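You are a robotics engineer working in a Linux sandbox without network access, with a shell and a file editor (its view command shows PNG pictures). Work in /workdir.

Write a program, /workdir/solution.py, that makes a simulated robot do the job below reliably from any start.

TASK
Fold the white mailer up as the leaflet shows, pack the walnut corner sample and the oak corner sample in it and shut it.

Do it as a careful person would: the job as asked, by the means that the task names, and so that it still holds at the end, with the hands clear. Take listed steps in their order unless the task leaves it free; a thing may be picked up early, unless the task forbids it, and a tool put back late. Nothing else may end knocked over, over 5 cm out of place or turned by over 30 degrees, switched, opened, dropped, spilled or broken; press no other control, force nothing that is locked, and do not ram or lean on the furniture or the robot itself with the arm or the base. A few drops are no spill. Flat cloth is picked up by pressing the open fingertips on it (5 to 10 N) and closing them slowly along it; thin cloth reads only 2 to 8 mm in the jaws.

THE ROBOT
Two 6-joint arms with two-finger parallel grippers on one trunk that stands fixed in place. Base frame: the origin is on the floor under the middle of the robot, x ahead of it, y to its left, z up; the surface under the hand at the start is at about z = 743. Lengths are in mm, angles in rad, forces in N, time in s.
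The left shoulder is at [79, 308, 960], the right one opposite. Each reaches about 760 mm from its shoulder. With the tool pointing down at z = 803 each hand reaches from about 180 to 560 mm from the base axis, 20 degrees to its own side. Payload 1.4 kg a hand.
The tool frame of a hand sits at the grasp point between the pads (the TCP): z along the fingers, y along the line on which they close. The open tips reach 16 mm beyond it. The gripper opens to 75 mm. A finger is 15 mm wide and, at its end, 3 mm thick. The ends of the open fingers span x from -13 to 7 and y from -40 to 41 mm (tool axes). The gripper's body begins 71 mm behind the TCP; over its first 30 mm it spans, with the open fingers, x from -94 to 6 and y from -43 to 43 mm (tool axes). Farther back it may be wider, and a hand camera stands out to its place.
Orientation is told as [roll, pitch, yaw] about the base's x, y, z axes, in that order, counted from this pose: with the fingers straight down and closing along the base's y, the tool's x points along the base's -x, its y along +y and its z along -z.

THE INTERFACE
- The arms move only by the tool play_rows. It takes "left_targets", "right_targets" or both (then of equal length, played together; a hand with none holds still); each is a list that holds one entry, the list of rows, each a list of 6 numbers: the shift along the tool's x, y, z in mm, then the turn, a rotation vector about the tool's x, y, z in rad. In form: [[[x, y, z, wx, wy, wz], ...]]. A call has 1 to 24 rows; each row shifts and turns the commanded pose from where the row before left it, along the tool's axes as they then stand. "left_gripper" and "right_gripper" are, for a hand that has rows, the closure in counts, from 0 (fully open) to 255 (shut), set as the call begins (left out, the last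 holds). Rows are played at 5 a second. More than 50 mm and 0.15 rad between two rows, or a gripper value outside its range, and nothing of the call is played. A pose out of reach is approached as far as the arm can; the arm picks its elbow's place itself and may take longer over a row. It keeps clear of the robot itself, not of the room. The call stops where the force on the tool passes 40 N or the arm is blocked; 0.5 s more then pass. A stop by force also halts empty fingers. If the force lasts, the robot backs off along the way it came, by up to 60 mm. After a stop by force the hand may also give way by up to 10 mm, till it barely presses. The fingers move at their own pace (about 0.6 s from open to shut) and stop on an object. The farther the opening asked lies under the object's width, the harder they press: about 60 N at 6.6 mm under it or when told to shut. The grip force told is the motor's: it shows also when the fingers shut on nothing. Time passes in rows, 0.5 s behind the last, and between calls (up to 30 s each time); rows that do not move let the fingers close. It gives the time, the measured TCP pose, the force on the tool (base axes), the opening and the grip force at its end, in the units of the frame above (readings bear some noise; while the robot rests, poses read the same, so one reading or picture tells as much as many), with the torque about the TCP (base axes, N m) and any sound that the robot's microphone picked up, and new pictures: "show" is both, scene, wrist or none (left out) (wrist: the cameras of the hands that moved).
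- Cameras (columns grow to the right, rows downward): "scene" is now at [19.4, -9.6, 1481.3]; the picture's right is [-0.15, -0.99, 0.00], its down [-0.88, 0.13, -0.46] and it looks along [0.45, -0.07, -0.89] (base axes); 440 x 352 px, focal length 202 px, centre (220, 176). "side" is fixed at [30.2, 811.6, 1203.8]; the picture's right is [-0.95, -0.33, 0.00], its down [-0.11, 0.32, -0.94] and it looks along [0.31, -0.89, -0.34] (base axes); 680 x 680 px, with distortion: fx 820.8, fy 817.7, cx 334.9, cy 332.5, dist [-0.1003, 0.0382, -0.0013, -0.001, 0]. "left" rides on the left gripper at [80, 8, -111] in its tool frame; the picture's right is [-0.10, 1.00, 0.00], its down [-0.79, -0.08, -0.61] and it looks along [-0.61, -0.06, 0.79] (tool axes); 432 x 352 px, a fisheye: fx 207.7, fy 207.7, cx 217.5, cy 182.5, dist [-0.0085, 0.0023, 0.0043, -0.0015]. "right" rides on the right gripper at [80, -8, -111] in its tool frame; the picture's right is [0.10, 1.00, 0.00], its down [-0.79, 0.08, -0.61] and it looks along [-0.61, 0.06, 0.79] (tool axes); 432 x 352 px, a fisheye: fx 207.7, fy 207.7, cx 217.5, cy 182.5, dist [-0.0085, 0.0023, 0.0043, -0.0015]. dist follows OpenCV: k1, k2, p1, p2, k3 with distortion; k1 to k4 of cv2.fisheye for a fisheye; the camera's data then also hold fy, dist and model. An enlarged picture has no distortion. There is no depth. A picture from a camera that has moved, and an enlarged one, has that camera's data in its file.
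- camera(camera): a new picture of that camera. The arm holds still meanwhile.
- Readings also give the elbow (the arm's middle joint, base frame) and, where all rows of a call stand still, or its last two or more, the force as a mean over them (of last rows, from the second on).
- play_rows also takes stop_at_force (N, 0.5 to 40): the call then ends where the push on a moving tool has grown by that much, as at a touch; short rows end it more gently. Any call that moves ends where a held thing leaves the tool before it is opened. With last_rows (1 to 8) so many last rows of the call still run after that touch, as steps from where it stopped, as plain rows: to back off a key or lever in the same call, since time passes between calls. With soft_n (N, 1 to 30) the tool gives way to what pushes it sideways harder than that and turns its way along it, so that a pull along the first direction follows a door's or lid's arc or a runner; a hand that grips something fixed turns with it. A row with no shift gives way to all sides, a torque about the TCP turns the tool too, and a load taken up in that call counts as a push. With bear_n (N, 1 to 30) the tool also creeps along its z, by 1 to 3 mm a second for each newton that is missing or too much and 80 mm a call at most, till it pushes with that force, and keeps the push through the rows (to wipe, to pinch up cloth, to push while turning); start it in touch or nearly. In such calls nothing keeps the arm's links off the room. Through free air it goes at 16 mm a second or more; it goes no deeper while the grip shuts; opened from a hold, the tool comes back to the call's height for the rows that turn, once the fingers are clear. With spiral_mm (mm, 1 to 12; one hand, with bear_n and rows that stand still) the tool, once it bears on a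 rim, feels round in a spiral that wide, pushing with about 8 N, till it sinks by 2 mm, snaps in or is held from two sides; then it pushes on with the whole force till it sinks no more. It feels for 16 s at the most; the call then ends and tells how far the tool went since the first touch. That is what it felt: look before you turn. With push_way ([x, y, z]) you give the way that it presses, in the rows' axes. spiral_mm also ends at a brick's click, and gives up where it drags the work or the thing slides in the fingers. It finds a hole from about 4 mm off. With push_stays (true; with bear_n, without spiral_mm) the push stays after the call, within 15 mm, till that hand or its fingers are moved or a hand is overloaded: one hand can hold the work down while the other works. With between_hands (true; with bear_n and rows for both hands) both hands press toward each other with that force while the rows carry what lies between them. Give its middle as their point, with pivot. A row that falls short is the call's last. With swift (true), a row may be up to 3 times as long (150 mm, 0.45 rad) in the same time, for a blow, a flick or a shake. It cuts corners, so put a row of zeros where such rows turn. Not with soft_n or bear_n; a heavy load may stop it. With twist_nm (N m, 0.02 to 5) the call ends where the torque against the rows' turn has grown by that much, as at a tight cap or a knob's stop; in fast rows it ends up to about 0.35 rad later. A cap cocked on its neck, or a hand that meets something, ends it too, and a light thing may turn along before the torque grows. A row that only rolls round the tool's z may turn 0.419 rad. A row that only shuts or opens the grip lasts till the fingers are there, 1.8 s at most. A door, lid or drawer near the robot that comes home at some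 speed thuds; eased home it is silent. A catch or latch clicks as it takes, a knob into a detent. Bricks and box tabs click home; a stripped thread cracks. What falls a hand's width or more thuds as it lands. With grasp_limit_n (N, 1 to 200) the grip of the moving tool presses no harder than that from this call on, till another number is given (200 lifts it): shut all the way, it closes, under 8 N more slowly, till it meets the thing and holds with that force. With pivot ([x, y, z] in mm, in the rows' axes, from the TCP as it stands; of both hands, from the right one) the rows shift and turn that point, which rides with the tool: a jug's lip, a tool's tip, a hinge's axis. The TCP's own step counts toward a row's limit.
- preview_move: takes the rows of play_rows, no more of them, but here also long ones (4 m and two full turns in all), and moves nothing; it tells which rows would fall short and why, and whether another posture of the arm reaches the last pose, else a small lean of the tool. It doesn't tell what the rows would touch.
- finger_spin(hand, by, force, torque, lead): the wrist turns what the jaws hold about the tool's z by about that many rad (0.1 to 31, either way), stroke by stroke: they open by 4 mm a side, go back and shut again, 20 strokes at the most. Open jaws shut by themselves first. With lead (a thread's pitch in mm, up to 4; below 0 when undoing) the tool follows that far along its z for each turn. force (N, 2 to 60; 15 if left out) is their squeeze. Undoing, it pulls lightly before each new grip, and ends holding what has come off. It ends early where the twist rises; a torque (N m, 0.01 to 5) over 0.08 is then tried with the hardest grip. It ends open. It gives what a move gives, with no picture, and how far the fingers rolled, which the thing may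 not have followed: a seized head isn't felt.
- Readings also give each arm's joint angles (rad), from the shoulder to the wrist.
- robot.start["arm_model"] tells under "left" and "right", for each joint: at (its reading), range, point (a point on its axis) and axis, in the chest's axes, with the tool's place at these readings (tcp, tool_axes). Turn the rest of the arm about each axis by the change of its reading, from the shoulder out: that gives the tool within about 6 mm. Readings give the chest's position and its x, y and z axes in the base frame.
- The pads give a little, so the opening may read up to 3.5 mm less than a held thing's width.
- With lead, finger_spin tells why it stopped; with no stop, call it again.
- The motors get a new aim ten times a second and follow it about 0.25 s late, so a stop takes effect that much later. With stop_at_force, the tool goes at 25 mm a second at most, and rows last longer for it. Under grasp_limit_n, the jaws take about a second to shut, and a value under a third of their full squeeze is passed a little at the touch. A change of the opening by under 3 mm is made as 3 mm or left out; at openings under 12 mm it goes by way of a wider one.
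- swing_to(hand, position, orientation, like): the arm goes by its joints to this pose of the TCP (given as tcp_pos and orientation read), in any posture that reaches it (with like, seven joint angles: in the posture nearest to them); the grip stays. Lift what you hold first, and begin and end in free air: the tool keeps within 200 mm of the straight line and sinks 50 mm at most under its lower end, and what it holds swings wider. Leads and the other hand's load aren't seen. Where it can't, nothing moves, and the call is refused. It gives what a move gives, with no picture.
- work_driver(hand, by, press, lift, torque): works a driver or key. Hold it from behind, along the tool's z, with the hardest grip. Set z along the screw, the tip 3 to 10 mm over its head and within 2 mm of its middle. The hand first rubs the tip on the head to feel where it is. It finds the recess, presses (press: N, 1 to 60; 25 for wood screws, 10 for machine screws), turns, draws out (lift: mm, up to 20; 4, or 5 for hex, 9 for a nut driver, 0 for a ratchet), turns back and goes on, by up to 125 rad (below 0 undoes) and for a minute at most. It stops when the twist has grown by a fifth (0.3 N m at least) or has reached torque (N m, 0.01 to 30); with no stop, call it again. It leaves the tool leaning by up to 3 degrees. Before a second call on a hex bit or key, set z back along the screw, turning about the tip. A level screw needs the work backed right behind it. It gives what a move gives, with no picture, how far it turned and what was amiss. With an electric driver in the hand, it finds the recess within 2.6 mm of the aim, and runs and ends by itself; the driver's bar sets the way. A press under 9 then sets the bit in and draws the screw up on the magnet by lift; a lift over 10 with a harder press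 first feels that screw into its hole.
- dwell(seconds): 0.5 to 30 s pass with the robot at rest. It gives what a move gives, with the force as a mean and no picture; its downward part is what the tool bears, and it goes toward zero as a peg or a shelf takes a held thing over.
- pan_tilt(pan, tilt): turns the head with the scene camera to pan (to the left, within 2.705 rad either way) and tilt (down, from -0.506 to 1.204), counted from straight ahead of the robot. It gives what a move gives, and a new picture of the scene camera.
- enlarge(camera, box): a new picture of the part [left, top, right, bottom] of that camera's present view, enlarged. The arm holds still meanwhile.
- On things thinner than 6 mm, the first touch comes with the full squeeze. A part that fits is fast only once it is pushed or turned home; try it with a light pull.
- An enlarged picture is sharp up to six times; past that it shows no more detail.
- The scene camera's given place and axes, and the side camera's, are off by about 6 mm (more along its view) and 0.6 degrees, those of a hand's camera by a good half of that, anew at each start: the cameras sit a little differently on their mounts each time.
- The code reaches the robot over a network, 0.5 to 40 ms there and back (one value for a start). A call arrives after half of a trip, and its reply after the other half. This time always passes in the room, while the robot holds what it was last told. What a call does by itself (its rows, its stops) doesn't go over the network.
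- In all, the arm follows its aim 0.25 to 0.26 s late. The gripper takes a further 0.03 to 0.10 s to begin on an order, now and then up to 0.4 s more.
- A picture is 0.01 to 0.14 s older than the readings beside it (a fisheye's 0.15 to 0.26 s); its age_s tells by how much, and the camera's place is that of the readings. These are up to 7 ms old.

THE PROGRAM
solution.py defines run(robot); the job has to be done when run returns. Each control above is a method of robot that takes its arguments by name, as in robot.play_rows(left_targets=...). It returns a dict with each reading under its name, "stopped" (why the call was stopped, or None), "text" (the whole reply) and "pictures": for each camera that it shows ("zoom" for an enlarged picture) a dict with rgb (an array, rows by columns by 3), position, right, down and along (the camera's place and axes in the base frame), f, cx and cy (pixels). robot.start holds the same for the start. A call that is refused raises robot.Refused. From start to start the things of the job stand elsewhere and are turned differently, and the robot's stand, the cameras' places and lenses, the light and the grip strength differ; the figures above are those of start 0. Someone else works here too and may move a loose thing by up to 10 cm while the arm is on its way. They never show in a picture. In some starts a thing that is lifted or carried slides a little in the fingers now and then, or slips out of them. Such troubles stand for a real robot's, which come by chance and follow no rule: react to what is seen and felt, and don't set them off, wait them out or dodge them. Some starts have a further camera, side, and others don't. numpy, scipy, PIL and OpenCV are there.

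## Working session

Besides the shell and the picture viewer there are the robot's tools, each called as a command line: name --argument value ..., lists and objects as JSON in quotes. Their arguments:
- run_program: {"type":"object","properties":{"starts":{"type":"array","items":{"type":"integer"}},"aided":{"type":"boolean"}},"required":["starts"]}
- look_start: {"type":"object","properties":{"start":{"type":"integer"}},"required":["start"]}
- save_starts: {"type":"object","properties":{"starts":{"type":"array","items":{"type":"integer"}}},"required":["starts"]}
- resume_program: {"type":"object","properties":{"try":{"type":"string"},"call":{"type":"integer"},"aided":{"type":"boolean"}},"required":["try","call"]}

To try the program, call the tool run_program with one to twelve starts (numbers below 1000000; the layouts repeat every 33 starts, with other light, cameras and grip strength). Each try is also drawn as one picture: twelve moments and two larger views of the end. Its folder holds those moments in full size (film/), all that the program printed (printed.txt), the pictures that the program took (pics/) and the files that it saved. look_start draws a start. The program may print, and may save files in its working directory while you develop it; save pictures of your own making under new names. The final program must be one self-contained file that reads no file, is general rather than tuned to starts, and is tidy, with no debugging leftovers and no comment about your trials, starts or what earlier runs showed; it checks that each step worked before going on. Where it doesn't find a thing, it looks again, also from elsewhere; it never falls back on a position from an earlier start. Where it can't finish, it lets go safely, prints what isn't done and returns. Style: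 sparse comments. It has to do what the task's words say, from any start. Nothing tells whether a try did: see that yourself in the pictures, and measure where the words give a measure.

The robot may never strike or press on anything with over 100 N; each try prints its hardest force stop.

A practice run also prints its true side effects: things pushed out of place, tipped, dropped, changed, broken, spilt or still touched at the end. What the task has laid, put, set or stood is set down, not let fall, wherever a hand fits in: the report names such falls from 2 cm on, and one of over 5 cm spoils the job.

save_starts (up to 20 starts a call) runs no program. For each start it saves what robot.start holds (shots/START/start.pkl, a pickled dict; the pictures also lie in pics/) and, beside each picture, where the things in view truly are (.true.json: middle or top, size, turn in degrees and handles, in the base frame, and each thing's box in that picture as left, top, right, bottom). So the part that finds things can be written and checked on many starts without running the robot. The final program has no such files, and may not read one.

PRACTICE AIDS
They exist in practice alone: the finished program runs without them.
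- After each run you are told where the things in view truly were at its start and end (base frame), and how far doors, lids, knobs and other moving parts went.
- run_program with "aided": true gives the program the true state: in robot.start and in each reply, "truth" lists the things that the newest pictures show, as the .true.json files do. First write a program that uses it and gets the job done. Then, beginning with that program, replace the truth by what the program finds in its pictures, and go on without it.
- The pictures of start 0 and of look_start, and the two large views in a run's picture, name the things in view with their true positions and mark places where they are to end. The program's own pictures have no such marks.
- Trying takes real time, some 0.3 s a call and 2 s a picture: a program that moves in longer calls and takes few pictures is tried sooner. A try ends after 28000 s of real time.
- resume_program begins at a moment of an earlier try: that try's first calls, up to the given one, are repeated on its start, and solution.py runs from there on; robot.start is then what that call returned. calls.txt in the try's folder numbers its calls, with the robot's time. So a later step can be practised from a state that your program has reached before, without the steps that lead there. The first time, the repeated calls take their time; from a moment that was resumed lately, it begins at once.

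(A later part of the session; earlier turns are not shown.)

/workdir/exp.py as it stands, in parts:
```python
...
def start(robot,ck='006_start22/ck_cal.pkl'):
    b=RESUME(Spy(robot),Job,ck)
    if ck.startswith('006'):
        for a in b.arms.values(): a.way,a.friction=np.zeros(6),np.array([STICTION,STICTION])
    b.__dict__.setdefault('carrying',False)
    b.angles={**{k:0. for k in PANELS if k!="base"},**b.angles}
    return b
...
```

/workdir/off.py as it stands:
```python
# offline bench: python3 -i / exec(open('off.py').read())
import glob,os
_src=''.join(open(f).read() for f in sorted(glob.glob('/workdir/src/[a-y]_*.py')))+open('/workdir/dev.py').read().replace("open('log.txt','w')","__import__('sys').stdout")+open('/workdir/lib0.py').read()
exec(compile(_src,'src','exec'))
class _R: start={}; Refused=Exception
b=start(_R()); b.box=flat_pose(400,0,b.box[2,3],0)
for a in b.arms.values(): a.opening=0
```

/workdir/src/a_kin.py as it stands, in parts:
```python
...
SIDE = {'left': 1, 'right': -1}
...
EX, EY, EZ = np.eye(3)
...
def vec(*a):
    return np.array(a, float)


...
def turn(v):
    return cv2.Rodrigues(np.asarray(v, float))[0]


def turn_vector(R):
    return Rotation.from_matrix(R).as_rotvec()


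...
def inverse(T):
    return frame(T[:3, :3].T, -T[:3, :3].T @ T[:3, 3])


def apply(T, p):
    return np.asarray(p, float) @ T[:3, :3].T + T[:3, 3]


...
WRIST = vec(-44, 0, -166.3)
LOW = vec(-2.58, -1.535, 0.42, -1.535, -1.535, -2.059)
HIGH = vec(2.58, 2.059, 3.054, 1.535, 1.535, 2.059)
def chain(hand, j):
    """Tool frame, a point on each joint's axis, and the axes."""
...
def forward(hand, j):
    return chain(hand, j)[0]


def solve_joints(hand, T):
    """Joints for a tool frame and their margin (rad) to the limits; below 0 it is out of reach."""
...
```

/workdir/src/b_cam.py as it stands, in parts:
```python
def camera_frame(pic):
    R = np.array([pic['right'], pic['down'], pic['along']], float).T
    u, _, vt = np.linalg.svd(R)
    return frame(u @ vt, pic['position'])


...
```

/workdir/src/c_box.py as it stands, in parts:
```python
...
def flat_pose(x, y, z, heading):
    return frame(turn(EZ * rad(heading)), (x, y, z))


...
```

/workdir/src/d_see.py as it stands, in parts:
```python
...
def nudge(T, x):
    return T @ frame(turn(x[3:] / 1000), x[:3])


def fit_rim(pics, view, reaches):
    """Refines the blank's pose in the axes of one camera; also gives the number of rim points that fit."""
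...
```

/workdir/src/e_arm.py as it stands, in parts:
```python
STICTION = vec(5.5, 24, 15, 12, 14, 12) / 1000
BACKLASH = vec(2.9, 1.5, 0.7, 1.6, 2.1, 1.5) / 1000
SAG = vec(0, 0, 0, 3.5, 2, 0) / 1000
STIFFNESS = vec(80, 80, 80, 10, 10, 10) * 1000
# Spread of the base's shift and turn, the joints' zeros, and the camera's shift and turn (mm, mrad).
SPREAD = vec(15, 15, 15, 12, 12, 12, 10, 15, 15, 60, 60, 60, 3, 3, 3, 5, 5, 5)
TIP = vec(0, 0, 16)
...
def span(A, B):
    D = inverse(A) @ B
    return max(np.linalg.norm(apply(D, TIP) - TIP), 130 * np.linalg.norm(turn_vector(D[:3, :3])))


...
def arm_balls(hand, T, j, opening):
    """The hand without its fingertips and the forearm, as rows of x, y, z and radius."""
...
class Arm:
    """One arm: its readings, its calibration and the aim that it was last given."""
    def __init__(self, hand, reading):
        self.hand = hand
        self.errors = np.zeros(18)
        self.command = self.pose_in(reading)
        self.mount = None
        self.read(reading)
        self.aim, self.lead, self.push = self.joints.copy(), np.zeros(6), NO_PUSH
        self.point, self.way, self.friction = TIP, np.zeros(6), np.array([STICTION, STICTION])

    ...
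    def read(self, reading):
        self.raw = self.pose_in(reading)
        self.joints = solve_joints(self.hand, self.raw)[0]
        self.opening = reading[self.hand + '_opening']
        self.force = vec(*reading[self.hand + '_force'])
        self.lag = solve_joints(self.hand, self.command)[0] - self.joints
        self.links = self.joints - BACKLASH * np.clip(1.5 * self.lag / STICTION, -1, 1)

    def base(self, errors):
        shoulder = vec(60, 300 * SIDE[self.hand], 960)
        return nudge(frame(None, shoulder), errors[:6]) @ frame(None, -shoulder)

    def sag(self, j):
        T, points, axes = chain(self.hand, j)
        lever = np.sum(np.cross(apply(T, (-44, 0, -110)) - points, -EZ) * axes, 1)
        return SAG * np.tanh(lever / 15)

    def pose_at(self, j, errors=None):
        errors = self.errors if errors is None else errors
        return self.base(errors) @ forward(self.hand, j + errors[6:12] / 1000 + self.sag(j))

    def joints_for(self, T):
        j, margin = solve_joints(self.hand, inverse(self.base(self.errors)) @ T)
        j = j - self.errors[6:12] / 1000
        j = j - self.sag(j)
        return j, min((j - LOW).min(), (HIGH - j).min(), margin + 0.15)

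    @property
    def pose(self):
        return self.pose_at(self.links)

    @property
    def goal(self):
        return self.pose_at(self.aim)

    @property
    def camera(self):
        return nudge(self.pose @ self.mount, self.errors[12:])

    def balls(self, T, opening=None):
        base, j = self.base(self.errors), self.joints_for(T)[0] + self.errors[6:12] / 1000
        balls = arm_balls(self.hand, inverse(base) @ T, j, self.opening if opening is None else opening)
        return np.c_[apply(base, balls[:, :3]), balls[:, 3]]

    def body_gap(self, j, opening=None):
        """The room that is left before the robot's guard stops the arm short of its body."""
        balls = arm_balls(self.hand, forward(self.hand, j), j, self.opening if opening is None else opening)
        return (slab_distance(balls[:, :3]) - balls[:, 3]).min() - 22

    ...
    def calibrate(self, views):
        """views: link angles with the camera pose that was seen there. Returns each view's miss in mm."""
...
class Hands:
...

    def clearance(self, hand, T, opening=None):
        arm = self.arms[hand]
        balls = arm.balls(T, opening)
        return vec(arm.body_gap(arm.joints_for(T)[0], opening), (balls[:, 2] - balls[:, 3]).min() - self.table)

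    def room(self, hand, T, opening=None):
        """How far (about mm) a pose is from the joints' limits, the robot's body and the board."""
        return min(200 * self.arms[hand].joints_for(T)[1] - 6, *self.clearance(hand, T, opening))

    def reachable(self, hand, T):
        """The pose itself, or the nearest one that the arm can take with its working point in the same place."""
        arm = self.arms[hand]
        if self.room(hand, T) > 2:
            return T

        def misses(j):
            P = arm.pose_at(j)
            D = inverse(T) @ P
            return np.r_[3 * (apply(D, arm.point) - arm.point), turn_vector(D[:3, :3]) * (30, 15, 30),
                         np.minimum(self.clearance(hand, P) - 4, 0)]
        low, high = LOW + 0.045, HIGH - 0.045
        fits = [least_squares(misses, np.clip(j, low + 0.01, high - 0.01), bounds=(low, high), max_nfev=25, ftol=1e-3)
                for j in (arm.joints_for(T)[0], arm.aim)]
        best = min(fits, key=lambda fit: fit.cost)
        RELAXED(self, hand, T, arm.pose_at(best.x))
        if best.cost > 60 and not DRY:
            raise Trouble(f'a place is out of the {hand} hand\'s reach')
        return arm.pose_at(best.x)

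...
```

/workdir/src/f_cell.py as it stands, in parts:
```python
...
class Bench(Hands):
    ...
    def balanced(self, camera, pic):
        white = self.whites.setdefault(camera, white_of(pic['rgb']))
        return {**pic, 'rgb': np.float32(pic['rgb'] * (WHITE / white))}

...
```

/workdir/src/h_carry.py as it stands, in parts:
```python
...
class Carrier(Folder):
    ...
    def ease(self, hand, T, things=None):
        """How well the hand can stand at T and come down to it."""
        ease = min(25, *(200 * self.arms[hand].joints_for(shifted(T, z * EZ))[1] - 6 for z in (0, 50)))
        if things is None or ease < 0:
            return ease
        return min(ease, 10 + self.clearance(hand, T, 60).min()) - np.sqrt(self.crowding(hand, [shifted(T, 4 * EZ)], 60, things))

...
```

```bash
cd /workdir && cat > t6.py <<'E'
exec(open('off.py').read())
import json
from PIL import Image
def load(f):
    d=json.load(open(f)); d['rgb']=np.array(Image.open(f[:-4]+'png').convert('RGB')); return d
ALL={}
for k,h,sl,box,true in ((1,'right',slice(1,21),(381.8,68.2,768.7,15.95),0),(3,'right',slice(1,11),(443.6,-112.5,740.5,-5.01),0),(3,'right',slice(-10,None),(415.8,3.7,740.5,3.42),0)):
    fs=sorted(glob.glob(f'runs/097_start{k}/pics/*_{h}.json'))
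    st=pickle.load(open(f'shots/{k}/start.pkl','rb')); a=Arm(h,st); a.mount=inverse(a.raw)@camera_frame(st['pictures'][h]); box=flat_pose(*box); views=[]; b.whites={}
    for f in fs[sl]:
        pic=b.balanced('r',load(f)); a.links=solve_joints(h,camera_frame(pic)@inverse(a.mount))[0]
        view,good=fit_rim([pic],inverse(a.camera)@box,(30,25,15,8,4,3)[2*bool(views):]); views.append((a.links,box@inverse(view)))
        if len(views) in (1,3): a.calibrate(views)
        c=views[-1][1]; r=camera_frame(pic); Z=turn(-a.links[0]*EZ)
        print(k,good,pic['age_s'],(a.links*100).round(),'cam',r[:3,3].round(),'d',c[:3,3]-r[:3,3],'wrist',apply(c@inverse(a.mount),WRIST)-apply(r@inverse(a.mount),WRIST))
    ALL.setdefault(k,(a.__dict__,[]))[1].extend(views)
pickle.dump(ALL,open('cal.pkl','wb'))
E
python3 t6.py | sed -E 's/ +/ /g'
```

```text
1 203 0.174 [ 64. 97. 74. 144. 0. -18.] cam [ 372. -105. 1007.] d [ -4.5 -7.7 -10.7] wrist [-12. -9.1 1. ]
1 135 0.163 [ 36. 115. 74. 148. 35. 103.] cam [415. -45. 977.] d [-13.6 -16.4 -12.8] wrist [-12.1 -13.7 -2.6]
1 139 0.171 [ 77. 119. 50. 149. -52. 118.] cam [338. 66. 915.] d [-0.7 -8. -6.2] wrist [ -7.6 -11.7 -0.9]
1 132 0.178 [ 82. 93. 120. 52. 2. 107.] cam [307. 118. 897.] d [-18.8 -5.9 0.9] wrist [-27.2 -8.4 9.1]
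1 152 0.169 [ 74. 112. 47. 113. 6. -4.] cam [395. -7. 960.] d [ 4.1 -3.7 -6.6] wrist [-6.5 -7.4 1.2]
1 167 0.179 [ 83. 124. 44. 150. 0. 5.] cam [324. -12. 955.] d [ 1.5 -5.5 -15.9] wrist [-4.4 -7.6 -3.9]
1 181 0.18 [105. 121. 59. 150. -46. -79.] cam [366. 15. 985.] d [-23.4 -1.1 -5.9] wrist [-26.1 -2.2 -0. ]
1 124 0.184 [ 76. 74. 133. 64. 34. -142.] cam [492. -27. 931.] d [-22.3 4.1 18.4] wrist [-32.7 -1.8 10.2]
1 121 0.178 [ 76. 105. 84. 149. 3. -125.] cam [461. -85. 951.] d [-13.9 0.8 -3.3] wrist [-21.6 -4.4 0.2]
1 184 0.172 [ 46. 126. 40. 148. 57. -44.] cam [ 438. -136. 924.] d [ 8.3 -9.4 -16.7] wrist [ -2.2 -11.3 -4.8]
1 200 0.164 [ 60. 84. 98. 143. 2. -19.] cam [ 354. -134. 1017.] d [-12.4 -7.1 -9.9] wrist [-19.5 -7.9 3.6]
1 117 0.181 [ 29. 103. 101. 144. 39. 94.] cam [401. -85. 981.] d [-20.9 -16.6 -11.5] wrist [-17.9 -13.5 -0.2]
1 139 0.176 [ 74. 106. 73. 142. -50. 116.] cam [332. 45. 922.] d [-8.8 -7.3 -3.7] wrist [-16.3 -10.7 2.7]
1 135 0.172 [ 80. 93. 117. 54. 3. 107.] cam [313. 116. 903.] d [-18.5 -6.4 2.2] wrist [-27. -9.4 10.1]
1 157 0.176 [ 71. 108. 53. 119. 6. -6.] cam [392. -30. 969.] d [ 3.6 -4.8 -7.7] wrist [-6.7 -8. 1. ]
1 173 0.189 [ 80. 117. 60. 148. 2. 1.] cam [328. -34. 959.] d [ -3.7 -6.1 -14.3] wrist [-9.3 -7.8 -1.2]
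1 177 0.194 [102. 112. 81. 143. -48. -78.] cam [366. -6. 986.] d [-26.5 -2.2 -5. ] wrist [-28.8 -2.7 1.1]
1 125 0.164 [ 75. 77. 130. 66. 34. -143.] cam [497. -28. 929.] d [-22.1 3.9 18.1] wrist [-32.6 -1.9 10. ]
1 120 0.178 [ 72. 97. 100. 145. 0. -128.] cam [ 458. -110. 951.] d [-18.4 0.5 -1.8] wrist [-26.1 -4.4 1.8]
1 196 0.172 [ 42. 109. 74. 144. 54. -54.] cam [ 423. -172. 933.] d [ -0.1 -9. -15.1] wrist [-10.8 -10.3 -1.8]
3 203 0.203 [ 21. 63. 145. 107. -1. -26.] cam [ 361. -278. 978.] d [-11.2 13.4 -12.6] wrist [-13.4 7.4 -2.6]
3 155 0.2 [-13. 102. 112. 134. 36. 81.] cam [ 435. -251. 955.] d [ -8.7 10.6 -12.1] wrist [-11.9 8. -4.3]
3 153 0.21 [ 42. 84. 125. 112. -53. 113.] cam [387. -82. 896.] d [-3.3 16.8 -9.9] wrist [-13.6 9.4 -4.2]
3 153 0.199 [ 46. 49. 205. 8. -0. 101.] cam [314. -61. 876.] d [-7.4 15. -1. ] wrist [-15.3 8.4 -0.4]
3 162 0.197 [ 41. 66. 138. 74. 3. -9.] cam [ 396. -176. 945.] d [-11.1 16.7 -9.1] wrist [-16.1 9.6 -1.5]
3 141 0.22 [ 55. 83. 131. 108. -1. 5.] cam [ 332. -136. 936.] d [-12.4 15.8 -14.5] wrist [-12.9 8.6 -3.9]
3 183 0.208 [ 72. 76. 159. 103. -50. -79.] cam [ 374. -169. 966.] d [-19.5 8.2 -14.2] wrist [-12.9 9.3 -6. ]
3 127 0.219 [ 37. 35. 202. 32. 33. -152.] cam [ 467. -247. 922.] d [-12.7 11.3 -0.1] wrist [-15.1 10.2 -1.2]
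3 119 0.195 [ 30. 72. 154. 114. -3. -142.] cam [ 458. -307. 928.] d [-14.4 9.8 -6.6] wrist [-13.9 9.1 -4.4]
3 172 0.216 [ 5. 99. 103. 124. 52. -63.] cam [ 434. -322. 903.] d [ -7.4 12.8 -11.6] wrist [-11.1 9.5 -4.9]
3 160 0.219 [ 46. 85. 104. 134. -1. -29.] cam [ 386. -187. 996.] d [-12.1 14.9 -14.7] wrist [-11.7 9. -4.8]
3 143 0.196 [ 15. 111. 92. 142. 37. 86.] cam [ 430. -139. 958.] d [ -5.3 14.3 -13. ] wrist [-7.7 11.2 -6.1]
3 143 0.197 [ 65. 110. 74. 135. -53. 112.] cam [370. 15. 898.] d [ -2.1 21.7 -12.7] wrist [-9.7 12.6 -7.6]
3 131 0.196 [ 68. 70. 168. 23. 1. 99.] cam [313. 31. 878.] d [-9.1 16.9 -2.9] wrist [-15. 9. -2.2]
3 157 0.217 [ 62. 94. 88. 96. 3. -11.] cam [412. -75. 949.] d [-10.4 20.5 -10.8] wrist [-13.1 13.1 -4.1]
3 118 0.217 [ 76. 118. 64. 140. -1. 3.] cam [340. -39. 940.] d [ -6.9 18.1 -17.3] wrist [-6. 11.6 -7.7]
3 151 0.204 [ 94. 100. 114. 123. -51. -80.] cam [375. -52. 967.] d [-19.3 8.2 -15.8] wrist [-13.1 10.8 -8.2]
3 79 0.211 [ 61. 54. 173. 43. 34. -152.] cam [ 491. -121. 923.] d [-13.2 13.2 0.3] wrist [-14.9 12.3 -0.9]
3 112 0.188 [ 59. 86. 128. 126. -3. -136.] cam [ 470. -177. 934.] d [-15.6 11.3 -8.3] wrist [-14.5 10.8 -6. ]
3 131 0.219 [ 30. 113. 74. 136. 52. -60.] cam [ 453. -218. 908.] d [ -3.4 16.5 -13.5] wrist [-6.2 12.7 -7.4]
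```

```bash
cd /workdir && cat > t7.py <<'E'
exec(open('off.py').read())
ALL=pickle.load(open('cal.pkl','rb'))
for k,(d,views) in ALL.items():
    a=Arm.__new__(Arm); a.__dict__.update(d); A=[];Y=[]
    for j,c in views:
        raw,P,ax=chain('right',j); cam=raw@a.mount; cols={}
        y=np.r_[c[:3,3]-cam[:3,3],200*turn_vector(c[:3,:3]@cam[:3,:3].T)]
        e=np.zeros(18); e[9:12]=a.errors[9:12]; c0=a.pose_at(j,e)@a.mount; y=np.r_[c[:3,3]-c0[:3,3],200*turn_vector(c[:3,:3]@c0[:3,:3].T)]
        def rot(p,w): return np.r_[np.cross(w,cam[:3,3]-p),200*w]/1000
        Z=turn(j[0]*EZ); frames=[np.eye(3),Z,Z@turn(j[1]*EY),Z@turn((j[1]+j[2])*EY),Z@turn((j[1]+j[2]+j[3])*EY),Z@turn((j[1]+j[2]+j[3])*EY)@turn(-j[4]*EX),raw[:3,:3]]
        for i in range(6): cols[f'j{i}']=rot(P[i],ax[i])
        for i,F in enumerate(frames):
            for n,w in zip('xyz',F.T): cols[f't{i}{n}']=np.r_[w,0,0,0]; cols[f'r{i}{n}']=rot(P[max(i-1,0)],w); cols[f'tcp{i}{n}']=rot(raw[:3,3],w)
        for i in range(6):
            cols[f's{i}']=cols[f'j{i}']*(j[i]-views[0][0][i])
            for n,w in zip('xyz',np.eye(3)): cols[f'lin{i}{n}']=np.r_[w,0,0,0]*(j[i]-views[0][0][i])
        A.append(np.array(list(cols.values())).T); Y.append(y)
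    A=np.vstack(A);Y=np.concatenate(Y); names=list(cols); use=[names.index(n) for n in 'j3 j4 j5 t0x t0y t0z r0x r0y r0z t6x t6y t6z'.split()]
    def fit(u): x=np.linalg.lstsq(A[:,u],Y,rcond=1e-6)[0]; return np.sqrt(np.mean((A[:,u]@x-Y)**2)),x
    print(k,fit(use))
    for _ in range(7):
        r=sorted((fit(use+[i])[0],i) for i in range(len(names)) if i not in use); print([(names[i],round(v,2),round(fit(use+[i])[1][-1],1)) for v,i in r[:4]]); use.append(r[0][1])
    print(dict(zip([names[i] for i in use],fit(use)[1].round())))
E
python3 t7.py | sed -E 's/ +/ /g; s/np.float64//g'
```

```text
1 ((3.2567294717747726), array([-32.7, -9.2, 11.2, -29.6, -15. , 13.4, -14.4, 21.2, -3. , -5.9, -1.8, -0.5]))
[('lin2x', (2.17), (-22.0)), ('lin1x', (2.47), (37.2)), ('lin3x', (2.84), (12.2)), ('t2z', (2.95), (22.2))]
[('lin0x', (1.65), (-27.0)), ('t2x', (1.77), (25.8)), ('s2', (1.8), (-34.2)), ('lin4x', (1.83), (11.0))]
[('lin2z', (1.28), (9.7)), ('s2', (1.34), (-27.9)), ('s1', (1.37), (35.0)), ('lin1z', (1.39), (-16.4))]
[('lin3x', (1.19), (-5.7)), ('t4z', (1.2), (6.6)), ('tcp0z', (1.21), (19.4)), ('tcp1z', (1.21), (19.4))]
[('s2', (1.12), (-15.1)), ('tcp3x', (1.12), (22.1)), ('lin1y', (1.13), (-7.2)), ('lin5x', (1.13), (2.0))]
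[('tcp4x', (1.05), (-24.7)), ('tcp5x', (1.05), (-24.7)), ('tcp3x', (1.06), (21.7)), ('t5y', (1.06), (-3.7))]
[('tcp3x', (0.98), (20.8)), ('lin1x', (1.01), (-13.2)), ('lin5x', (1.01), (1.4)), ('t2z', (1.02), (-5.8))]
{'j3': (1.0), 'j4': (-24.0), 'j5': (1.0), 't0x': (-23.0), 't0y': (-12.0), 't0z': (-1.0), 'r0x': (2.0), 'r0y': (-4.0), 'r0z': (5.0), 't6x': (-3.0), 't6y': (-2.0), 't6z': (1.0), 'lin2x': (-33.0), 'lin0x': (-23.0), 'lin2z': (7.0), 'lin3x': (-10.0), 's2': (-17.0), 'tcp4x': (-24.0), 'tcp3x': (21.0)}
3 ((1.341205136209684), array([-11.4, 1.8, 0.1, -18.1, 8.4, -4.3, -7.8, -3.3, -3.1, -0.5, 0. , 0.2]))
[('lin1x', (1.06), (10.0)), ('lin2x', (1.09), (-5.2)), ('j2', (1.1), (36.4)), ('r3y', (1.1), (36.4))]
[('r3z', (1.0), (10.4)), ('lin4x', (1.0), (2.9)), ('s1', (1.01), (9.4)), ('r2x', (1.01), (-10.7))]
[('r5y', (0.94), (10.9)), ('s1', (0.95), (8.9)), ('t3x', (0.96), (4.0)), ('lin1z', (0.96), (-4.0))]
[('t3x', (0.9), (4.2)), ('s1', (0.9), (8.2)), ('lin2y', (0.9), (-1.9)), ('lin1y', (0.9), (3.2))]
[('s2', (0.86), (-5.0)), ('lin4x', (0.87), (2.0)), ('s1', (0.87), (6.6)), ('lin4y', (0.87), (3.3))]
[('lin2y', (0.83), (-2.0)), ('lin1y', (0.83), (3.1)), ('r3x', (0.84), (6.6)), ('lin4x', (0.84), (1.9))]
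[('lin4x', (0.8), (2.0)), ('lin4y', (0.81), (3.0)), ('r6y', (0.81), (-2.9)), ('tcp6y', (0.81), (-2.9))]
{'j3': (-19.0), 'j4': (-3.0), 'j5': (-0.0), 't0x': (-20.0), 't0y': (8.0), 't0z': (-2.0), 'r0x': (-7.0), 'r0y': (-7.0), 'r0z': (-1.0), 't6x': (0.0), 't6y': (-1.0), 't6z': (2.0), 'lin1x': (12.0), 'r3z': (7.0), 'r5y': (10.0), 't3x': (2.0), 's2': (-7.0), 'lin2y': (-2.0), 'lin4x': (2.0)}
```

```bash
cd /workdir && cat > t7.py <<'E'
exec(open('off.py').read())
ALL=pickle.load(open('cal.pkl','rb'))
def step(j,shift,cap,order):
    T,P,ax=chain('right',j); J=np.r_[np.cross(ax,T[:3,3]-P).T,ax.T]; d=np.linalg.solve(J,np.r_[shift,0,0,0])
    return d*min(1,cap/(np.linalg.norm(d,order)+1e-9))
for k,(d,views) in ALL.items():
  a=Arm.__new__(Arm); a.__dict__.update(d)
  for at in (0,.5,1):
   for order in (2,np.inf):
    def model(j,e):
        dq=0*j; off=e[6:12]/1000
        for _ in range(4 if at else 1): dq=step(j+at*(dq+off),e[18:21],.2+e[21]/1000,order)
        return a.base(e)@forward('right',j+off+dq+a.sag(j))
    def misses(e):
        out=[]
        for j,c in views:
            D=inverse(model(j,e))@c@inverse(nudge(a.mount,e[12:18])); out.append(np.r_[D[:3,3],200*turn_vector(D[:3,:3])])
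        return np.array(out)
    S=np.r_[SPREAD,30,30,30,100]; x0=np.r_[a.errors,-25,0,0,0]; x0[0]+=25
    x=least_squares(lambda e:np.r_[misses(e).ravel(),e/S],x0,x_scale=S,max_nfev=15).x; print(k,at,order,'rms %.2f'%np.sqrt((misses(x)**2).sum(1).mean()),x)
E
python3 t7.py | sed -E 's/ +/ /g; s/np.float64//g'
```

```text
1 0 2 rms 2.22 [ -13.1 -10.3 0.5 0.3 -13.3 -9.1 -6.4 18.8 1.6 -113.7 -10.7 -38.7 -1.7 0.7 4. -0.5 -1.1 -0.5 -26.8 3.8 12.4 -45.7]
1 0 inf rms 2.22 [ -13.7 -10.3 0.6 0.6 -13.1 -9. -6.2 19.8 -0.7 -112.4 -11. -38.6 -1.8 0.8 3.9 -0.5 -1.1 -0.5 -25.9 3.4 11.7 -81.3]
1 0.5 2 rms 2.22 [ -12.3 -10.2 -0.2 -0. -11.8 -9.6 -6.7 18.5 -2.1 -110.9 -10.2 -39.5 -1.7 0.3 4.3 -0.6 -1.2 -0.6 -28.7 2.5 12.5 -36.8]
1 0.5 inf rms 2.21 [ -13.1 -10.1 -0.1 0.1 -11.7 -9.5 -6.6 19. -4.1 -109.5 -10.3 -39.3 -1.8 0.4 4.2 -0.6 -1.2 -0.6 -27.5 2.2 11.7 -76.3]
1 1 2 rms 2.26 [ -11.7 -10.1 -1. -0.2 -10.4 -10. -6.9 17.9 -5.1 -108.5 -9.4 -39.9 -1.8 -0.1 4.6 -0.8 -1.4 -0.7 -30.2 1.1 12.5 -30.9]
1 1 inf rms 2.23 [ -12.9 -9.8 -0.9 -0.3 -10.4 -9.9 -6.9 17.6 -6.4 -107. -9.4 -39.8 -1.9 0.1 4.4 -0.8 -1.4 -0.7 -28.7 0.8 11.7 -74.7]
3 0 2 rms 1.89 [ -7. 11. -11.7 -5.5 -10. -0.3 -0.2 -1.1 7.7 -78.8 13.1 38.7 -0.5 -0.3 0.7 -0.5 -1.6 -0.7 -10.5 -3.2 7.3 -109.7]
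3 0 inf rms 1.89 [ -7.6 11. -11.4 -5.5 -10. -0.3 -0.2 -1.1 7.6 -78.7 13.1 38.7 -0.5 -0.3 0.8 -0.5 -1.6 -0.7 -10. -3.1 7. -132.6]
3 0.5 2 rms 1.89 [ -6.8 10.9 -11.8 -5.6 -9.7 -0.4 -0.3 -1.7 8.8 -79.4 13.1 38.6 -0.5 -0.4 0.9 -0.6 -1.6 -0.7 -10.8 -3.1 7.4 -110.7]
3 0.5 inf rms 1.89 [ -7.5 10.9 -11.4 -5.6 -9.7 -0.4 -0.3 -1.6 8.6 -79.3 13.2 38.6 -0.5 -0.4 0.9 -0.6 -1.6 -0.7 -10.3 -3.1 7. -133.9]
3 1 2 rms 1.90 [ -6.8 10.9 -12. -5.7 -9.4 -0.5 -0.3 -2.6 9.9 -79.9 13.3 38.5 -0.5 -0.6 1. -0.6 -1.6 -0.7 -10.9 -3. 7.5 -113.5]
3 1 inf rms 1.90 [ -7.5 10.8 -11.5 -5.7 -9.4 -0.5 -0.3 -2.4 9.5 -79.7 13.3 38.5 -0.5 -0.6 1. -0.6 -1.6 -0.7 -10.3 -3. 7. -136.7]
```

```bash
cd /workdir && cat > t6.py <<'E'
exec(open('off.py').read())
import json
from PIL import Image
def load(f):
    d=json.load(open(f)); d['rgb']=np.array(Image.open(f[:-4]+'png').convert('RGB')); return d
ALL={}
for k in range(4):
  D=f'runs/097_start{k}'; LG=pickle.load(open(D+'/lags.pkl','rb'))
  boxes=[(int(m[1]),flat_pose(*map(float,m[2].split()),float(m[3]))) for m in re.finditer(r'\[(\d+)\] blank \[(.*)\] (\S+)',open(D+'/log.txt').read())]
  for h in SIDE:
    fs=sorted(glob.glob(f'{D}/pics/*_{h}.json'))[1:]; hv=[r for r in LG if r[1]==h and r[2][-1]=='hand_view']; assert len(fs)==len(hv)
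    st=pickle.load(open(f'shots/{k}/start.pkl','rb')); a=Arm(h,st); a.mount=inverse(a.raw)@camera_frame(st['pictures'][h]); views=[]; b.whites={}
    for f,r in zip(fs,hv):
        if 'calibrate' not in r[2]: continue
        box=[B for n,B in boxes if n<r[0]][-1]
        pic=b.balanced('r',load(f)); a.links=r[8]-BACKLASH*np.clip(1.5*r[5]/STICTION,-1,1)
        view,good=fit_rim([pic],inverse(a.camera)@box,(30,25,15,8,4,3)[2*bool(views):]); views.append((a.links,box@inverse(view)))
        if len(views) in (1,3): a.calibrate(views)
    a.calibrate(views); ALL[k,h]=(a.__dict__,views)
pickle.dump(ALL,open('cal.pkl','wb'))
E
python3 t6.py; cat > t7.py <<'E'
exec(open('off.py').read())
import multiprocessing as mp
ALL=pickle.load(open('cal.pkl','rb'))
def one(arg):
    (k,h),p=arg; d,views=ALL[k,h]; a=Arm.__new__(Arm); a.__dict__.update(d)
    def step(j,shift,cap):
        T,P,ax=chain(h,j); J=np.r_[np.cross(ax,T[:3,3]-P).T,ax.T]; d=np.linalg.solve(J,np.r_[shift,0,0,0]); n=np.abs(d).max()/abs(cap)+1e-9
        return d*(0 if p==0 else (1+n**p)**(-1/p))
    def model(j,e):
        off=e[6:12]/1000
        return a.base(e)@forward(h,j+off+step(j,e[18:21],.12+e[21]/1000)+a.sag(j))
    def misses(e):
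        out=[]
        for j,c in views:
            D=inverse(model(j,e))@c@inverse(nudge(a.mount,e[12:18])); out.append(np.r_[D[:3,3],200*turn_vector(D[:3,:3])])
        return np.array(out)
    S=np.r_[SPREAD,20,20,20,50]; x0=np.r_[a.errors,.22*a.errors[9],-.17*a.errors[10],0,0]; x0[:2]-=x0[18:20]
    x=least_squares(lambda e:np.r_[misses(e).ravel()/.6,e/S],x0,x_scale=S,max_nfev=12).x; return f'{k}{h[0]} p{p} rms %.2f'%np.sqrt((misses(x)**2).sum(1).mean())+(f' {x[:3]} {x[6:12].round()} {x[18:]}' if p==8 else '')
with mp.Pool() as pool:
    for r in pool.map(one,[(kh,p) for kh in ALL for p in (0,1,2,8)]): print(r,end='\n' if '[' in r else '; ')
E
time python3 t7.py | sed -E 's/ +/ /g; s/np.float64//g'
```

```text
0l p0 rms 1.17; 0l p1 rms 1.09; 0l p2 rms 1.08; 0l p8 rms 1.07 [ 8.7 11.2 -6.4] [ 2. 12. 2. -1. -43. -2.] [ -8.6 0.7 4.3 -17.6]
0r p0 rms 1.20; 0r p1 rms 1.20; 0r p2 rms 1.19; 0r p8 rms 1.06 [-2.5 5.8 14.1] [ -8. 12. 2. -49. 53. 110.] [ -9.9 -5.5 -12.3 87.9]
1l p0 rms 0.99; 1l p1 rms 0.86; 1l p2 rms 0.97; 1l p8 rms 0.93 [-3.8 -3. -4.9] [ -7. 15. 0. -49. 30. 27.] [-12.5 -11.2 14.7 -17. ]
1r p0 rms 7.33; 1r p1 rms 2.07; 1r p2 rms 2.02; 1r p8 rms 1.95 [-12.8 -11.2 5.8] [ -6. 38. -4. -122. -10. -39.] [-28.8 3.7 12.5 14. ]
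2l p0 rms 1.02; 2l p1 rms 1.00; 2l p2 rms 0.99; 2l p8 rms 0.98 [ -4.7 -15.2 3.1] [ -6. 14. 6. 21. 33. -39.] [ 7.2 6.5 8.5 -24.3]
2r p0 rms 1.12; 2r p1 rms 1.09; 2r p2 rms 1.11; 2r p8 rms 1.07 [-5.6 -1.6 21. ] [ -2. 13. 9. -43. 7. -120.] [-6.1 -3.5 -6.4 29.6]
3l p0 rms 1.29; 3l p1 rms 1.21; 3l p2 rms 1.19; 3l p8 rms 1.16 [ -0.5 8.3 -11.4] [-3. 12. 12. 24. 20. 29.] [ 8.3 0.6 4.6 37.1]
3r p0 rms 2.29; 3r p1 rms 1.49; 3r p2 rms 1.44; 3r p8 rms 1.36 [ -6.5 11.4 -11.3] [ -0. 7. -3. -76. 13. 39.] [-12.8 -4.3 7.4 -31.6]
real	0m27.156s
user	0m50.733s
sys	0m0.112s
```

```bash
cd /workdir && python3 - <<'E'
p='src/e_arm.py'; s=open(p).read()
old=s[s.index("    def sag(self, j):"):s.index("    @property\n    def pose(self)")]
s=s.replace(old,'''    def joint_errors(self, j, errors):
        """The joints' zeros, their sag, and a shift that undoes the zeros' effect but fades as the arm stretches."""
        T, points, axes = chain(self.hand, j)
        lever = np.sum(np.cross(apply(T, (-44, 0, -110)) - points, -EZ) * axes, 1)
        J = np.r_[np.cross(axes, T[:3, 3] - points).T, axes.T] + 1e-6 * np.eye(6)
        step = np.linalg.solve(J, np.r_[UNDOING @ errors[9:12] + errors[18:21], 0, 0, 0])
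        step /= max(1, 1000 * np.abs(step).max() / max(40, 120 + errors[21]))
        return errors[6:12] / 1000 + SAG * np.tanh(lever / 15) + step

    def pose_at(self, j, errors=None):
        errors = self.errors if errors is None else errors
        return self.base(errors) @ forward(self.hand, j + self.joint_errors(j, errors))

    def joints_for(self, T):
        true, margin = solve_joints(self.hand, inverse(self.base(self.errors)) @ T)
        j = true
        for _ in range(8):
            j, last = true - self.joint_errors(np.maximum(j, LOW), self.errors), j
            if np.abs(j - last).max() < 0.002:
                break
        return j, min((j - LOW).min(), (HIGH - j).min(), margin + 0.12)

''')
s=s.replace('''# Spread of the base's shift and turn, the joints' zeros, and the camera's shift and turn (mm, mrad).
SPREAD = vec(15, 15, 15, 12, 12, 12, 10, 15, 15, 60, 60, 60, 3, 3, 3, 5, 5, 5)''','''# Spread of the base's shift and turn, the joints' zeros, the camera's shift and turn, and the fading shift (mm, mrad).
SPREAD = vec(15, 15, 15, 12, 12, 12, 10, 15, 15, 60, 60, 60, 3, 3, 3, 5, 5, 5, 4, 4, 5, 25)
UNDOING = np.array([(0.22, 0, 0), (0, -0.17, -0.044), (-0.05, 0, 0)])''')
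s=s.replace("self.errors = np.zeros(18)","self.errors = np.zeros(len(SPREAD))").replace("errors[12:]","errors[12:18]")
s=s.replace("""        base, j = self.base(self.errors), self.joints_for(T)[0] + self.errors[6:12] / 1000
        balls = arm_balls(self.hand, inverse(base) @ T, j, self.opening if opening is None else opening)
""","""        base = self.base(self.errors)
        T = inverse(base) @ T
        balls = arm_balls(self.hand, T, solve_joints(self.hand, T)[0], self.opening if opening is None else opening)
""")
old=s[s.index("    def clearance(self, hand, T"):s.index("    def reachable(self")]
s=s.replace(old,'''    def clearance(self, hand, T, opening=None):
        """How far (about mm) a pose is from the joints' limits, the robot's body and the board."""
        arm = self.arms[hand]
        (j, margin), balls = arm.joints_for(T), arm.balls(T, opening)
        return vec(200 * margin - 6, arm.body_gap(j, opening), (balls[:, 2] - balls[:, 3]).min() - self.table)

    def room(self, hand, T, opening=None):
        return self.clearance(hand, T, opening).min()

''')
s=s.replace("np.minimum(self.clearance(hand, P) - 4, 0)","np.minimum(self.clearance(hand, P)[1:] - 4, 0)")
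open(p,'w').write(s)
p='src/h_carry.py'; s=open(p).read()
s=s.replace("10 + self.clearance(hand, T, 60).min()","10 + self.clearance(hand, T, 60)[1:].min()")
open(p,'w').write(s)
E
sed -i 's/errors\[12:\]/errors[12:18]/g' lib0.py; sed -n 1,54p src/a_kin.py; cat > t7.py <<'E'
exec(open('off.py').read().split('b=start')[0])
import time
ALL=pickle.load(open('cal.pkl','rb')); E={}
for (k,h),(d,views) in ALL.items():
    a=Arm.__new__(Arm); a.__dict__.update(d); a.errors=np.zeros(22); t=time.time()
    a.calibrate(views[:1]); a.calibrate(views[:3]); m=a.calibrate(views[:10]); m2=a.calibrate(views[-10:]); E[k,h]=a.errors
    T=[a.pose_at(j) for j,c in views]; t1=time.time(); r=max(span(P,a.pose_at(a.joints_for(P)[0])) for P in T)
    print(k,h,m,m2,a.errors[18:],'inv %.2f'%r,'%.1fs %.1fms'%(t1-t,(time.time()-t1)/len(T)*1e3))
pickle.dump(E,open('errs.pkl','wb'))
E
python3 t7.py | sed -E 's/ +/ /g'
```

```text
import itertools
import re

import cv2
import numpy as np
from scipy.optimize import least_squares
from scipy.spatial import cKDTree
from scipy.spatial.transform import Rotation

SIDE = {'left': 1, 'right': -1}
OTHER = {'left': 'right', 'right': 'left'}
EX, EY, EZ = np.eye(3)
DOWN = np.diag([-1., 1., -1.])
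rad, deg = np.radians, np.degrees


class Trouble(Exception):
    pass


def vec(*a):
    return np.array(a, float)


def unit(v):
    return np.asarray(v, float) / np.linalg.norm(v)


def wrap(a):
    return (a + 180) % 360 - 180


def turn(v):
    return cv2.Rodrigues(np.asarray(v, float))[0]


def turn_vector(R):
    return Rotation.from_matrix(R).as_rotvec()


def frame(R=None, p=(0, 0, 0)):
    T = np.eye(4)
    if R is not None:
        T[:3, :3] = R
    T[:3, 3] = p
    return T


def inverse(T):
    return frame(T[:3, :3].T, -T[:3, :3].T @ T[:3, 3])


def apply(T, p):
    return np.asarray(p, float) @ T[:3, :3].T + T[:3, 3]
0 left [0.8 1. 0.6 0.8 0.9 0.7 0.5 1.2 1.1 1.7] [0.6 1. 0.9 1. 0.9 1.4 0.6 1.2 0.6 0.5] [-6.1 -3.8 1.5 2.6] inv 0.02 2.7s 0.8ms
0 right [0.7 0.7 0.4 0.9 1.1 0.9 0.9 1. 0.7 0.8] [1.3 1. 1.2 0.8 1.2 1.9 0.6 0.8 0.6 1. ] [ 0.1 5.5 -0.3 20.3] inv 0.03 2.9s 0.7ms
1 left [0.7 1.6 1.1 1.1 1.3 1. 0.6 0.5 0.8 0.9] [0.7 1.6 1.1 1.1 1.3 1. 0.6 0.5 0.8 0.9] [-0.3 0.4 0.4 0. ] inv 0.02 2.0s 0.8ms
1 right [0.8 1.4 1.2 3.8 2. 1.8 1.6 2.3 1.4 2.2] [1.9 1.1 0.9 2.1 2.9 2.3 1.3 2.3 0.9 1.7] [1.3 1. 4.8 0.7] inv 0.26 2.2s 0.9ms
2 left [1.1 1.2 0.6 0.7 0.5 0.8 0.9 1.4 0.9 0.8] [1. 0.9 0.6 0.4 0.9 1. 0.8 1.2 1. 1.2] [ 0.5 -0.3 1.5 0. ] inv 0.02 1.7s 0.8ms
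2 right [1.5 1. 1. 0.9 0.8 0.8 0.7 1.1 0.7 0.6] [1.1 1. 0.9 1.1 0.9 1.6 0.9 1.1 1. 0.9] [ 0.4 -0.7 0.6 0.2] inv 0.03 2.5s 0.7ms
3 left [1.4 0.6 0.8 0.5 0.8 1.2 0.8 1. 1.1 1.3] [1.1 0.9 1.1 0.8 0.9 1.6 0.6 0.5 1.2 1.5] [ 0.4 1.2 -0.7 0. ] inv 0.02 3.1s 0.8ms
3 right [0.7 0.7 0.7 1.2 1.1 0.9 0.7 0.8 0.7 1.2] [0.4 1.4 2.1 2. 1. 1.6 1. 1.6 1.3 1.5] [ 4.6 0.7 1.7 -12.8] inv 0.01 2.3s 0.8ms
```

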